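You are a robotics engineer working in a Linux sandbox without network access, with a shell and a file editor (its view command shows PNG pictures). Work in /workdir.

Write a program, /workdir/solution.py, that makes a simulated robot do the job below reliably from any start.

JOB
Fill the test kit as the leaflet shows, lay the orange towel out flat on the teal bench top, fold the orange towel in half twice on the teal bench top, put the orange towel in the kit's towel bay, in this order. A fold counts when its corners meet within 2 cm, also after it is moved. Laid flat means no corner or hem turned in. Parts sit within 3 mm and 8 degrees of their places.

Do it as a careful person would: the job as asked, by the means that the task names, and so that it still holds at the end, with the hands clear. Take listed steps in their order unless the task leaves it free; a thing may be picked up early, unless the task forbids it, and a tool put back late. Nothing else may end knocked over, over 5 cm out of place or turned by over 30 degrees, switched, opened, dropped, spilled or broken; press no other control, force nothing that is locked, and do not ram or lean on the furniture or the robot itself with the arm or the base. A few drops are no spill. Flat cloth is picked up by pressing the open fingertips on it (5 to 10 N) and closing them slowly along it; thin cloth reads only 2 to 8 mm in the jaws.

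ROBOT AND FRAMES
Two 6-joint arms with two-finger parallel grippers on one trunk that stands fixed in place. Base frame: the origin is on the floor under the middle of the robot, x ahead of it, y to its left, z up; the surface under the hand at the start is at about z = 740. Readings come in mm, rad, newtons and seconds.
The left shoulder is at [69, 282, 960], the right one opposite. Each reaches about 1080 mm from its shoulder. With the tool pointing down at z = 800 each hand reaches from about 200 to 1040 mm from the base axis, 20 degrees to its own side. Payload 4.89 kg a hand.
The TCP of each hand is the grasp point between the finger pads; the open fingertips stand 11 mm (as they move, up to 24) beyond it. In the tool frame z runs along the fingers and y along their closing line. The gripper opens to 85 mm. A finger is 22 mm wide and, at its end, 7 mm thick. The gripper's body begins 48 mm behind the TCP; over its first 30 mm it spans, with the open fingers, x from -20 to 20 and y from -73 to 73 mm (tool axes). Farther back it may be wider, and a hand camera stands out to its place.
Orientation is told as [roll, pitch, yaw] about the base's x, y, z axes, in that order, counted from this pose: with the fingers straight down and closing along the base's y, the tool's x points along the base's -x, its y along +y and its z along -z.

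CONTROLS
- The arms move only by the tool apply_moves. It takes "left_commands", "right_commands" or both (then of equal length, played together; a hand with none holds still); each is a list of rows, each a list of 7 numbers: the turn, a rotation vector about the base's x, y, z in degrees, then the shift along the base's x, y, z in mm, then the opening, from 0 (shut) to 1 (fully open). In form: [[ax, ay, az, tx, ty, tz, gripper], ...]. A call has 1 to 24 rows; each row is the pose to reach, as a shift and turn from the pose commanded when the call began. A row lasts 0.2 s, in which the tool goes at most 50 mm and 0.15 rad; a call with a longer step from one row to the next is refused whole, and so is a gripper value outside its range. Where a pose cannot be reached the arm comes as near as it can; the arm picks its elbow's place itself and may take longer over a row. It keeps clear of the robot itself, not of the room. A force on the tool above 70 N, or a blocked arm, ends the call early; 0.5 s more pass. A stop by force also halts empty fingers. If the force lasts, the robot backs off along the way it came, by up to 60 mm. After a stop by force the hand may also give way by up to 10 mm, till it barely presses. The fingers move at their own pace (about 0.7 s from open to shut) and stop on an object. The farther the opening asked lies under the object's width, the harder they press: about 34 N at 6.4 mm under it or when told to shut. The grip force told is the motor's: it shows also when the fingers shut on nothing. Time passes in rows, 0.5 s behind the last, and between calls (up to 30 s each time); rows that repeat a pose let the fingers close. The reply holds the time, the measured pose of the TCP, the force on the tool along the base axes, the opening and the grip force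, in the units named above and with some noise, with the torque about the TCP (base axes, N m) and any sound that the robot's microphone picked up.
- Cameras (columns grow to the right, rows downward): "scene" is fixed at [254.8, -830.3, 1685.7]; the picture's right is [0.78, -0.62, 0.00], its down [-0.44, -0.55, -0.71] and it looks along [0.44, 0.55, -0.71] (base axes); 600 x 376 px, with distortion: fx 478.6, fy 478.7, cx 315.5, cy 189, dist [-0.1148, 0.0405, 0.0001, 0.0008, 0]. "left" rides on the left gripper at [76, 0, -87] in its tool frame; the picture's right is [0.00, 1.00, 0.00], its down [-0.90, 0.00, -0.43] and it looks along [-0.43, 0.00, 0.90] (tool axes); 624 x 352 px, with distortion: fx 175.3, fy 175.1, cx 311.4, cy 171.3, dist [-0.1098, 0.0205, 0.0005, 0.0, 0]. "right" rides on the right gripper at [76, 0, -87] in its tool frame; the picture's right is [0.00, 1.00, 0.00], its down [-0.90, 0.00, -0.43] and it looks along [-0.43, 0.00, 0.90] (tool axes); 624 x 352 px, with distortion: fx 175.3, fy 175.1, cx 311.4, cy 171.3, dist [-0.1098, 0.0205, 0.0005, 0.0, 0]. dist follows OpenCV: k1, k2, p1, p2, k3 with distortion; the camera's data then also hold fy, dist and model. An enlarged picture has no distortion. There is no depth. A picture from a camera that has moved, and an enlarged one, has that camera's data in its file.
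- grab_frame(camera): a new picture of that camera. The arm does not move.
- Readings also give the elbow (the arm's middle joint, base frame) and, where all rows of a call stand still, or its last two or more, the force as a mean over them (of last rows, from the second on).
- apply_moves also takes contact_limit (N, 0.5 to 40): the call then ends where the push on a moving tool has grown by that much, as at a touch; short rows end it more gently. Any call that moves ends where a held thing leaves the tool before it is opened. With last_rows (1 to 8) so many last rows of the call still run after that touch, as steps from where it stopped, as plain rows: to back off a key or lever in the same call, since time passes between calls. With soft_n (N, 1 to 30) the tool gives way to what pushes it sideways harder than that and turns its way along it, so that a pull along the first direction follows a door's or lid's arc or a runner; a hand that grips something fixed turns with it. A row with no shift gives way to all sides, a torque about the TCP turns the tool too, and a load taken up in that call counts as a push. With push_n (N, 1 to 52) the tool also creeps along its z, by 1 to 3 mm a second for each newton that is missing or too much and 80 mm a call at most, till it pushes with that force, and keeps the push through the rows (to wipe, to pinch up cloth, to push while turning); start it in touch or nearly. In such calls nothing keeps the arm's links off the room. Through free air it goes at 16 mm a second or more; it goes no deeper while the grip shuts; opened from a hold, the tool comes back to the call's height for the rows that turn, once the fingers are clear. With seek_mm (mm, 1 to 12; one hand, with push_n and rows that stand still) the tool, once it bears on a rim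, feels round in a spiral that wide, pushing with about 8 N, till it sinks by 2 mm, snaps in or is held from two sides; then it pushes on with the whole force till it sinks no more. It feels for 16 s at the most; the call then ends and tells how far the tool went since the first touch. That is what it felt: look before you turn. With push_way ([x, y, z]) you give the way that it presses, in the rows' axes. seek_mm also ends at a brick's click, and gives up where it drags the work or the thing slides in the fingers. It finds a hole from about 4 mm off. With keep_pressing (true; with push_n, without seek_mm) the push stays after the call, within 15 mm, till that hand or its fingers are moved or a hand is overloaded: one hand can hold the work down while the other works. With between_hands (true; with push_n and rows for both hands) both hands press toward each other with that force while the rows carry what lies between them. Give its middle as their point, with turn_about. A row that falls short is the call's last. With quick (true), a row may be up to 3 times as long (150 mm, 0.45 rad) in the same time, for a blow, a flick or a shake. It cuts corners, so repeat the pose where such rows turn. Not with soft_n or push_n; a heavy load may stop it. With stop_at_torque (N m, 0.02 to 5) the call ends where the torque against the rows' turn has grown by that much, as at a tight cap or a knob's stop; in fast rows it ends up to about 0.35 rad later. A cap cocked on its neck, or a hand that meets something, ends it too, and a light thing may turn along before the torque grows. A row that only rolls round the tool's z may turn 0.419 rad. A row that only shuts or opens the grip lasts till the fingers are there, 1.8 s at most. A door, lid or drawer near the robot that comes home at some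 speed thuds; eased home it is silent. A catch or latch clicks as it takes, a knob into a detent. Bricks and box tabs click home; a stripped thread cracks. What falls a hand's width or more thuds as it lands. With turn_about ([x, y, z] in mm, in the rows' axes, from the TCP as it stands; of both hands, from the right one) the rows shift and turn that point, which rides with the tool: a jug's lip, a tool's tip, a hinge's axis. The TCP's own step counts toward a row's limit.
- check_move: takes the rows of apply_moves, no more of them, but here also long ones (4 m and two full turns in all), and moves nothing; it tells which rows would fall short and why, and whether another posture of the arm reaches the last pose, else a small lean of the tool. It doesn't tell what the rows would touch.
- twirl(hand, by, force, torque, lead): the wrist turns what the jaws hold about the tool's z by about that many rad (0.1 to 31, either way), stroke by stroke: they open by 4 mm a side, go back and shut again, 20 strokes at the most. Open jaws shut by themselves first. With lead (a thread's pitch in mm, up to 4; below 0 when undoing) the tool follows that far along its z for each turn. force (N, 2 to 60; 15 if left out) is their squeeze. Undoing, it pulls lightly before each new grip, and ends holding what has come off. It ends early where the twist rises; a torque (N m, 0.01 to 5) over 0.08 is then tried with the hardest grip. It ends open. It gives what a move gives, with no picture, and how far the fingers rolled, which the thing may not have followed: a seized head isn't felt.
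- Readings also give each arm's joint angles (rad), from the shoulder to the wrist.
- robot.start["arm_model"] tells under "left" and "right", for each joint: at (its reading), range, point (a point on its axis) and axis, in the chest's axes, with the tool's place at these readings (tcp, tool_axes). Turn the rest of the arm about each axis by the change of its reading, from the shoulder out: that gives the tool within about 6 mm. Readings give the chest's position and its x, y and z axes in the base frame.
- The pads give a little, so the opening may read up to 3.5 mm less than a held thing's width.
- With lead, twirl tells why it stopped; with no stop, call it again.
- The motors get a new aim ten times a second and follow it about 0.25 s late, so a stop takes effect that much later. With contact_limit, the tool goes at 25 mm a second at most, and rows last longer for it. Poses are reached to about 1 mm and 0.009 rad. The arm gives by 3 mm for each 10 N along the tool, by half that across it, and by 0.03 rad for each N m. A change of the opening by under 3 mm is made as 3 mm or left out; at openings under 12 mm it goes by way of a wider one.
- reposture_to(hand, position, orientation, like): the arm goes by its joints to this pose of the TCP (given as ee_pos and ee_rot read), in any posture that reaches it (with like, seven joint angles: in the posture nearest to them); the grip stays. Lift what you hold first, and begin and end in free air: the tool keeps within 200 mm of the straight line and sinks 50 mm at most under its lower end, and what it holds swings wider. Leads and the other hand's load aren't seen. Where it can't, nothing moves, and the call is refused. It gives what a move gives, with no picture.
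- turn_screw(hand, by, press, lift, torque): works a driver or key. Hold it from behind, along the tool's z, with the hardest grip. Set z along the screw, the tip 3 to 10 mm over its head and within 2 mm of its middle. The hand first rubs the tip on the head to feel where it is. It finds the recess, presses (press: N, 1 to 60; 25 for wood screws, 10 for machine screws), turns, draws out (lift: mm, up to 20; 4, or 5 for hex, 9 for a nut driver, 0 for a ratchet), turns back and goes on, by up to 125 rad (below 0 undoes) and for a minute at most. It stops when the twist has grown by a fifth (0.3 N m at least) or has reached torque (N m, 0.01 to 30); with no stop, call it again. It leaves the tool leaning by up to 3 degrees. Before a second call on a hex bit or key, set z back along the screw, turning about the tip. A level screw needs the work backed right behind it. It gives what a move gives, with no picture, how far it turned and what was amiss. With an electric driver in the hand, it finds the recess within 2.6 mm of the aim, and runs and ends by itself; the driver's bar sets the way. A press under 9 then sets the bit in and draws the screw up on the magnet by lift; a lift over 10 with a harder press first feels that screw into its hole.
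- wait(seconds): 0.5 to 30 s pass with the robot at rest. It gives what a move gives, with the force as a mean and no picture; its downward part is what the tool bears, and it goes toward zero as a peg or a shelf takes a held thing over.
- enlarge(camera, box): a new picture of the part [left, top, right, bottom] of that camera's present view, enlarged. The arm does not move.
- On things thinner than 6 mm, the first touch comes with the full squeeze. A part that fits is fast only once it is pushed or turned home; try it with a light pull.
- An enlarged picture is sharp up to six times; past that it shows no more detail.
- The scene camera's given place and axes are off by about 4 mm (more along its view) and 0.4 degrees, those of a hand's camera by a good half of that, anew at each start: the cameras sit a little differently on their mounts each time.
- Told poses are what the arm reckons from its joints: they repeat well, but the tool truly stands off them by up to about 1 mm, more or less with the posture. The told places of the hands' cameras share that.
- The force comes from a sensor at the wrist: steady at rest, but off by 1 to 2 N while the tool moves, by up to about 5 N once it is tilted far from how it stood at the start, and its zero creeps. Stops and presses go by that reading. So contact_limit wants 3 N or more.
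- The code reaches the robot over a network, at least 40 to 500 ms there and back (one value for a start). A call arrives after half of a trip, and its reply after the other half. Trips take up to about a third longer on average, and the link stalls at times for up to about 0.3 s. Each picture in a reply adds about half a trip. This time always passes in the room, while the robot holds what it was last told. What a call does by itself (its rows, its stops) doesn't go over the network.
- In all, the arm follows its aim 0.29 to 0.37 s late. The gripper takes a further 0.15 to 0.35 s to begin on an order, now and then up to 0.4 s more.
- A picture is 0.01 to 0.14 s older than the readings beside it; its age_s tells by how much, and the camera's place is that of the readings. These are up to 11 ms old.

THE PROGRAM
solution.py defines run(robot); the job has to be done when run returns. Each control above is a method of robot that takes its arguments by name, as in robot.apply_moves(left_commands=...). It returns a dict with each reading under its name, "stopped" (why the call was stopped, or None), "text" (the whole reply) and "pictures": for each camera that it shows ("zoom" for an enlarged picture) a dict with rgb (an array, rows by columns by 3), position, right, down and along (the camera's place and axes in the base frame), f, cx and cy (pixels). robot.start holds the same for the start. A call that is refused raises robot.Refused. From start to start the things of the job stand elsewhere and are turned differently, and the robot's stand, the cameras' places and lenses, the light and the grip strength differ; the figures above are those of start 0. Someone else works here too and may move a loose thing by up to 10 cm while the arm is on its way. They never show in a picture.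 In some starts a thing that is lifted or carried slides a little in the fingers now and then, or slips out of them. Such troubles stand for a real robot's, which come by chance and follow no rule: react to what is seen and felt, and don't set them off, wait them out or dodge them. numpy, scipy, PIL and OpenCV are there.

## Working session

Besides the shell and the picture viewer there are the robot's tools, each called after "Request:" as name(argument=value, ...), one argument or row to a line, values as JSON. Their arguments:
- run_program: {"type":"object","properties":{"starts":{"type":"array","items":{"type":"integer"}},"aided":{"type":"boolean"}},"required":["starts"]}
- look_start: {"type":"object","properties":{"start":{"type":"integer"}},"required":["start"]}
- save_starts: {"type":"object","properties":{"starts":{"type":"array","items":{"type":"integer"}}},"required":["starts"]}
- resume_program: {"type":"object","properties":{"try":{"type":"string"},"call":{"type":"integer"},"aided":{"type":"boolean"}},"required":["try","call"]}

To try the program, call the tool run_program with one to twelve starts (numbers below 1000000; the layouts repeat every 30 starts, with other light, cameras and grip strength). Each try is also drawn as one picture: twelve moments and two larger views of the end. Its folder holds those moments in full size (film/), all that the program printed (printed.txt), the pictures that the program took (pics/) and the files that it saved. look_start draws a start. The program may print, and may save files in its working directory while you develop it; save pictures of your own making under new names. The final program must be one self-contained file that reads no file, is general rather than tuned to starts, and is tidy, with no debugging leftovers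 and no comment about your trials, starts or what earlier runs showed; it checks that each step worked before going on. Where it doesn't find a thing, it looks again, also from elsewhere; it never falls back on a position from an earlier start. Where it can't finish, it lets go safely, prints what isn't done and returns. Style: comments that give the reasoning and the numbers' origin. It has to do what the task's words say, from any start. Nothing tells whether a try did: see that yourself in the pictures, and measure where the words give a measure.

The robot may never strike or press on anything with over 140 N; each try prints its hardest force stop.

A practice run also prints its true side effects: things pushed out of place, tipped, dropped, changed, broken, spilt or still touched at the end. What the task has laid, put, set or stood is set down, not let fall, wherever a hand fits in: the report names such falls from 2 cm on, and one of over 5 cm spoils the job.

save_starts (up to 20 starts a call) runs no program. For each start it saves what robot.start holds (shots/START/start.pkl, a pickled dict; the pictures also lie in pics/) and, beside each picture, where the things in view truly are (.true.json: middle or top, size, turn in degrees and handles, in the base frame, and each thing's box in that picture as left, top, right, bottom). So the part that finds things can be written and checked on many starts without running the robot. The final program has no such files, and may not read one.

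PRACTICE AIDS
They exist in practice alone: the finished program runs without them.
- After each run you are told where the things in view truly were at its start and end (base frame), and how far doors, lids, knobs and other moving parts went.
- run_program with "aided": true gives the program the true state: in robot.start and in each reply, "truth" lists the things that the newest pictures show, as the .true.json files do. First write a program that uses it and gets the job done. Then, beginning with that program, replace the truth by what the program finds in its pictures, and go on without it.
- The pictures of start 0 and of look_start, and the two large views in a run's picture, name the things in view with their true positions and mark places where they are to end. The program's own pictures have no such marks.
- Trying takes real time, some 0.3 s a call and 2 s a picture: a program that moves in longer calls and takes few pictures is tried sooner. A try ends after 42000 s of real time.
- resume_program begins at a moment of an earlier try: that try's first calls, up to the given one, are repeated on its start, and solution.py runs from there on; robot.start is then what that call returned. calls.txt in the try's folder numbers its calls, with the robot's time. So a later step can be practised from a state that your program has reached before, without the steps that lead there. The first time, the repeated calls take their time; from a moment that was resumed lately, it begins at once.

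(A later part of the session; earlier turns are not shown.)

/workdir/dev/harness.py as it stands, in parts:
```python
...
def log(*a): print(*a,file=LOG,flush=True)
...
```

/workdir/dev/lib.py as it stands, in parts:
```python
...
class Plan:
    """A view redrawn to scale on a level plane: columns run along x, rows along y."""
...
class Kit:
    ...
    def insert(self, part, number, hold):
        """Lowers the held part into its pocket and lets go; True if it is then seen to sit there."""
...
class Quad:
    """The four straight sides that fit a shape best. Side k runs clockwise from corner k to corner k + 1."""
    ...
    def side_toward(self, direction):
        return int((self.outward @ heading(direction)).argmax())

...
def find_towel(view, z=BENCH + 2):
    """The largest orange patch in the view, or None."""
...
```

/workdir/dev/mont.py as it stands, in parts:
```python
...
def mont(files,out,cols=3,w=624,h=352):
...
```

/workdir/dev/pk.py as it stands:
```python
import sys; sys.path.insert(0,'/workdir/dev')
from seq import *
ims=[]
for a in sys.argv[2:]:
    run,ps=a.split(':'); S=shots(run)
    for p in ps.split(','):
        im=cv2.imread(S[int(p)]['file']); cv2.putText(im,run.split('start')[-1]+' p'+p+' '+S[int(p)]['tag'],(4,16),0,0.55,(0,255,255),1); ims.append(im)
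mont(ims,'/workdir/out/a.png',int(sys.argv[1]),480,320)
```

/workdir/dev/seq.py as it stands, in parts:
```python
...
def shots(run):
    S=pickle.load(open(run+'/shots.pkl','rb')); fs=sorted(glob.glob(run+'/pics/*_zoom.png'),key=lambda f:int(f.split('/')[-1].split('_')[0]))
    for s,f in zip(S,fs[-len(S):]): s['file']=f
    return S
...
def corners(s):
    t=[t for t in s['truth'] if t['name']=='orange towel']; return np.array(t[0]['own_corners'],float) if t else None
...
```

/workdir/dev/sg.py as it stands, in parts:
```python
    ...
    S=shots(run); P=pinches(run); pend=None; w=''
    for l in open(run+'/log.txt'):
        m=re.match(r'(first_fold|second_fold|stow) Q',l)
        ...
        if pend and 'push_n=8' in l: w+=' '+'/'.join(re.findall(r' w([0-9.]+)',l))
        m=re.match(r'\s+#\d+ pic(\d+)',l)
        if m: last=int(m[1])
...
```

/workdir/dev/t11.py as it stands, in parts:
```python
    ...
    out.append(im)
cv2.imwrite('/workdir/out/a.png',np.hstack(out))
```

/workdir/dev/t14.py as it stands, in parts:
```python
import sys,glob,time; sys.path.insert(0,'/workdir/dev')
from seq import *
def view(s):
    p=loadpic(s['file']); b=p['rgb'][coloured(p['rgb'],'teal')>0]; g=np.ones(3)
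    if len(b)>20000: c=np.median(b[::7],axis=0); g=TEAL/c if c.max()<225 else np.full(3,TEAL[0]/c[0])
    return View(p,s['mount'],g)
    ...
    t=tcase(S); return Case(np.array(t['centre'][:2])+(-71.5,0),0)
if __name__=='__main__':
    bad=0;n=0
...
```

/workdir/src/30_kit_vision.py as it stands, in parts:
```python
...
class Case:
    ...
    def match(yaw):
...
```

```bash
cd /workdir && cat > dev/t18.py <<'E'
import sys,glob,time,re; sys.path.insert(0,'/workdir/dev')
from t14 import *
def events(run):
    """(kind, picture index before take_edge, seat, turn, width)"""
    out=[]; n=0; L=open(run+'/log.txt').read().splitlines(); stage=None
    for i,l in enumerate(L):
        m=re.match(r'\s+#\d+ pic(\d+)',l)
        if m: n=int(m[1])
        if l.startswith('second_fold ('): stage='F2'
        if l.startswith('stow ('): stage='ST'
        if l.startswith('take_edge ->'):
            seat,turn=eval(l.split('->')[1]); w=float(re.search(r' w([\d.]+)',L[i-1])[1]); out.append((stage,n,seat,turn,w))
    return out
def edge(S):
    t=[t for s in S for t in s['truth'] if 'bench' in t['name']][0]; return t['top'][1]+590
if __name__=='__main__':
  ims=[]
  for run in sorted(glob.glob('runs/'+sys.argv[1]+'_start*')):
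    S=shots(run); E=edge(S)
    for stage,n,seat,turn,w in events(run):
        if stage!=sys.argv[2]: continue
        C=corners(S[n]); v=view(S[n]); q=Quad(find_towel(v)); k=q.side_toward(90)
        print(run[-3:],stage,n,'w',w,'turn',round(turn),'seat',round(seat[1]-E),'front',round(q.middles[k][1]-E),[(round(c[1]-E),round(c[2]-740)) for c in C[np.argsort(-C[:,1])][:4 if stage=='ST' else 2]],'dx',round(C[C[:,1]>E-60,0].mean()-seat[0]))
        c=np.array([seat[0],E-50]); pl=Plan(v,c-110,c+110,742,0.75); im=np.ascontiguousarray(pl.rgb[::-1,:,::-1]); cv2.putText(im,run[-3:]+' w%.1f'%w,(2,14),0,0.5,(0,255,255),1); ims.append(im)
  mont(ims,'/workdir/out/a.png',5,294,294)
E
python3 dev/t18.py 025 F2; python3 dev/t18.py 025 ST
```

```text
101 F2 40 w 2.6 turn 88 seat 15 front 28 [(27, -2), (22, -3)] dx 57
t72 F2 43 w 2.4 turn 88 seat 16 front 26 [(27, -9), (23, -13)] dx 56
t73 F2 48 w 2.4 turn 88 seat 16 front 31 [(27, -6), (25, -3)] dx 58
t74 F2 54 w 2.3 turn 89 seat 15 front 28 [(28, -11), (28, 5)] dx 54
t75 F2 50 w 2.4 turn 89 seat 16 front 29 [(29, -4), (26, -9)] dx 58
t76 F2 39 w 2.4 turn 89 seat 16 front 31 [(29, -3), (25, -3)] dx 56
t77 F2 55 w 2.9 turn 89 seat 15 front 29 [(29, -14), (29, -3)] dx 62
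t78 F2 48 w 2.3 turn 87 seat 15 front 28 [(20, 1), (19, 3)] dx 60
t79 F2 57 w 2.4 turn 89 seat 17 front 30 [(30, -7), (27, -8)] dx 60
t80 F2 44 w 2.4 turn 88 seat 15 front 26 [(25, -2), (25, -6)] dx 59
t83 F2 43 w 2.3 turn -269 seat 16 front 29 [(30, -3), (28, -9)] dx 58
t94 F2 44 w 2.9 turn 88 seat 16 front 27 [(27, -7), (25, -8)] dx 60
101 ST 46 w 5.1 turn 88 seat 15 front 33 [(37, 5), (30, -9), (28, 9), (27, -4)] dx -56
t72 ST 47 w 4.8 turn 89 seat 16 front 35 [(37, 2), (31, -10), (31, 10), (28, 2)] dx -57
t74 ST 58 w 2.3 turn 87 seat 15 front 24 [(24, 5), (24, 2), (18, 2), (16, 1)] dx -57
t75 ST 58 w 4.8 turn 88 seat 16 front 29 [(32, 4), (25, 0), (25, 7), (25, 3)] dx -55
t76 ST 43 w 4.8 turn 88 seat 16 front 33 [(35, 2), (32, 1), (30, -9), (28, 7)] dx -57
t77 ST 60 w 2.3 turn 89 seat 15 front 30 [(29, 3), (28, 5), (18, 2), (15, 1)] dx -57
t78 ST 52 w 4.7 turn 88 seat 15 front 34 [(34, -6), (34, -13), (30, -14), (28, 1)] dx -55
t80 ST 48 w 4.0 turn 88 seat 15 front 32 [(31, -3), (28, -3), (27, -7), (27, 4)] dx -55
t83 ST 48 w 2.9 turn 89 seat 16 front 26 [(25, 4), (20, 6), (15, 3), (13, 1)] dx -56
```

View /workdir/out/a.png

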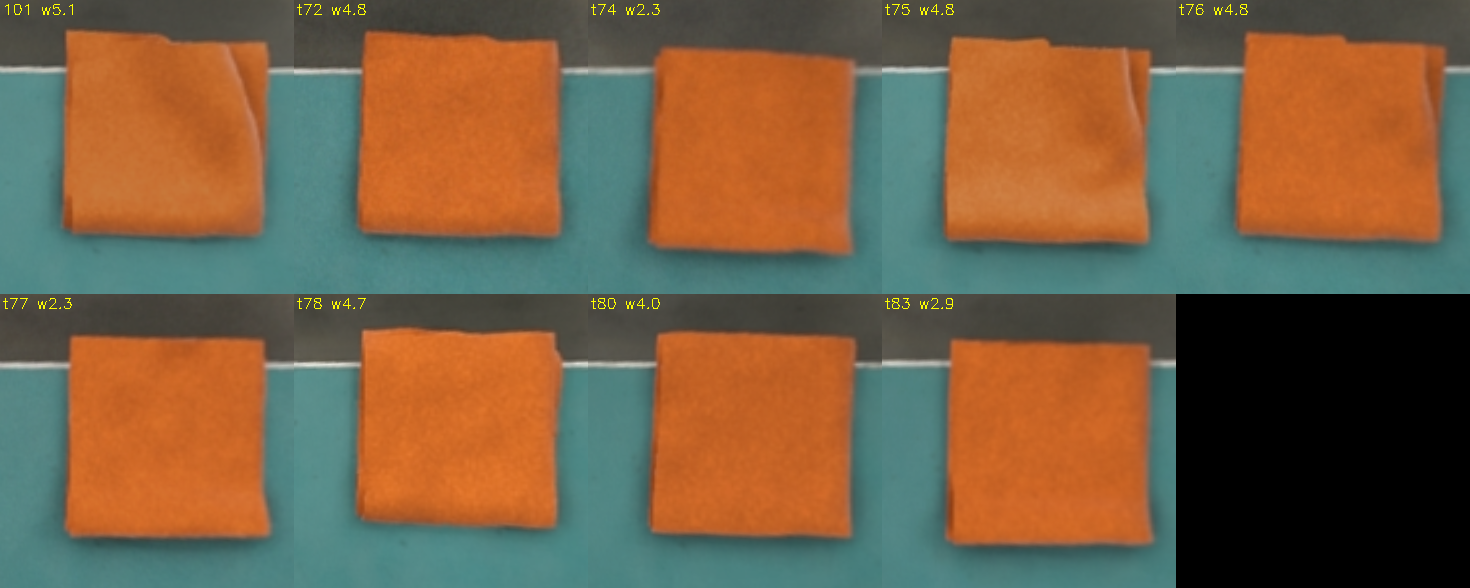

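```bash
cd /workdir && cat > dev/t19.py <<'E'
import sys,glob,time,re; sys.path.insert(0,'/workdir/dev')
from t18 import *
ims=[]
for run in sorted(glob.glob('runs/'+sys.argv[1]+'_start*')):
    S=shots(run); E=edge(S); L=open(run+'/log.txt').read().splitlines(); n=0; stage=None; seq=[]
    for i,l in enumerate(L):
        m=re.match(r'\s+#\d+ pic(\d+)',l)
        if m:
            n=int(m[1])
            if stage=='pushed': seq.append(n); stage='F2'
        if l.startswith('second_fold ('): stage='F2'; seq=[n]
        if l.startswith('push') and stage=='F2': stage='pushed'
        if l.startswith('second_fold ->'):
            stage=None
            if 'False' in l:
                for k in seq[:3]:
                    v=view(S[k]); c=np.array([corners(S[seq[0]])[:,0].mean()-72,E-170]); pl=Plan(v,c-(110,240),c+(110,240),742,1.3); im=np.ascontiguousarray(pl.rgb[::-1,:,::-1]); cv2.putText(im,run[-2:]+' p%d'%k,(2,14),0,0.5,(0,255,255),1); ims.append(im)
mont(ims,'/workdir/out/a.png',8,170,370)
E
python3 dev/t19.py 025; cp out/a.png out/b.png; python3 dev/pk.py 3 runs/025_start75:56,57,59 runs/025_start74:59 runs/025_start94:48 runs/025_start73:53
```

```text
(no output)
```

View /workdir/out/b.png

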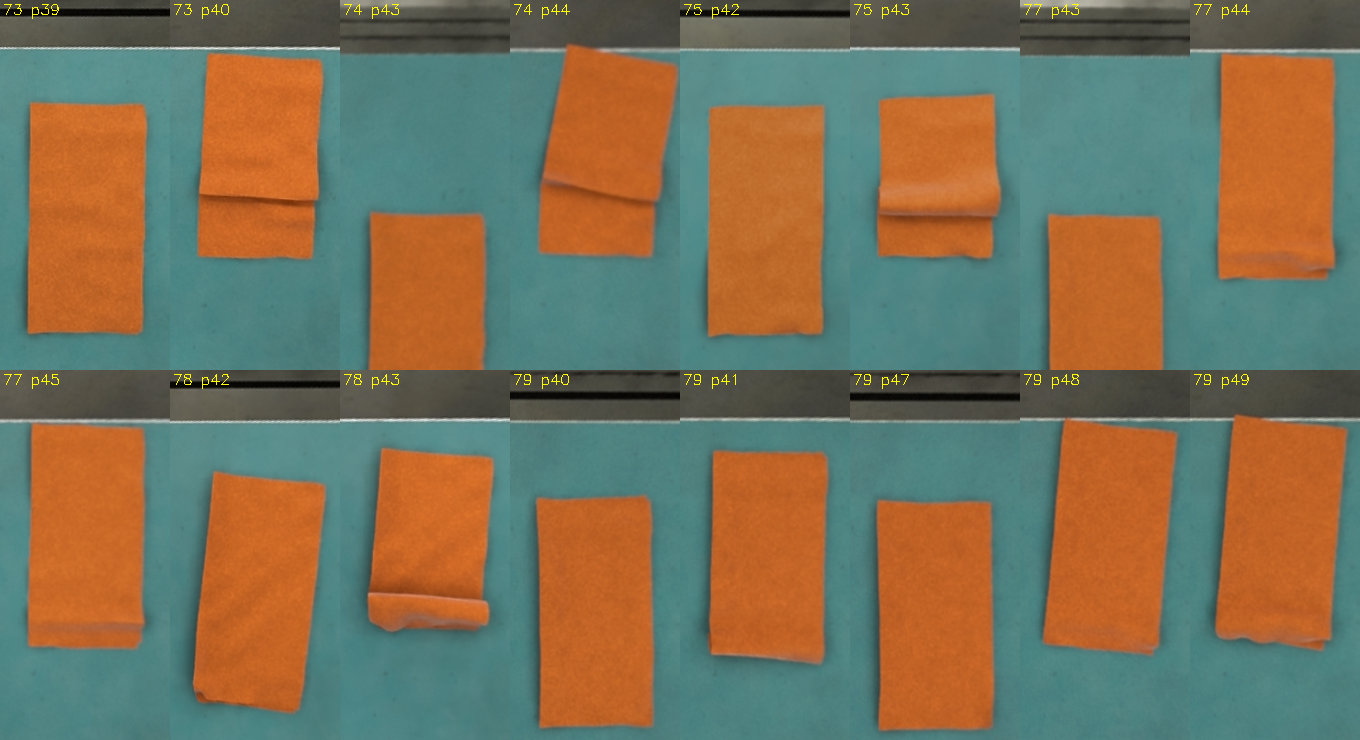

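View /workdir/out/a.png

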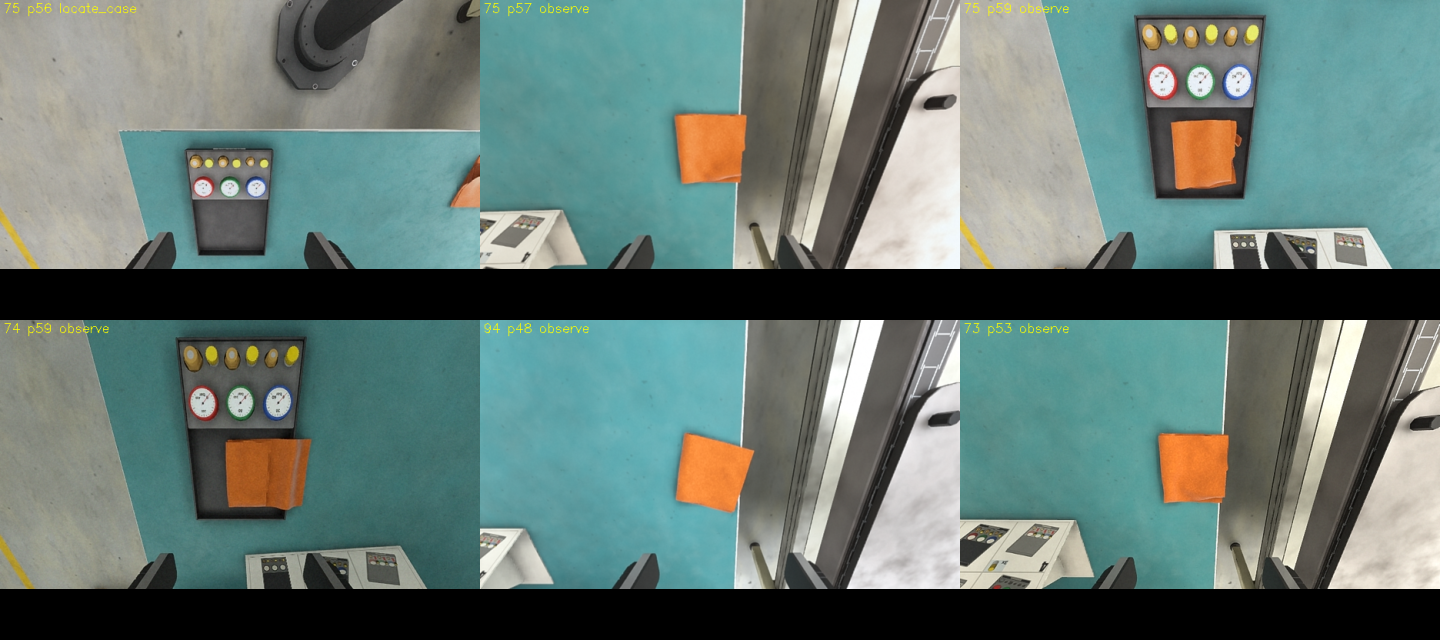

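```bash
cd /workdir && ls && wc -l src/*.py
```

```text
dev
out
pics
runs
shots
solution.py
src
start0
  166 src/10_motion.py
  138 src/20_vision.py
  339 src/30_kit_vision.py
  385 src/40_kit.py
  169 src/50_towel_vision.py
  466 src/60_towel.py
   25 src/90_run.py
 1688 total
```

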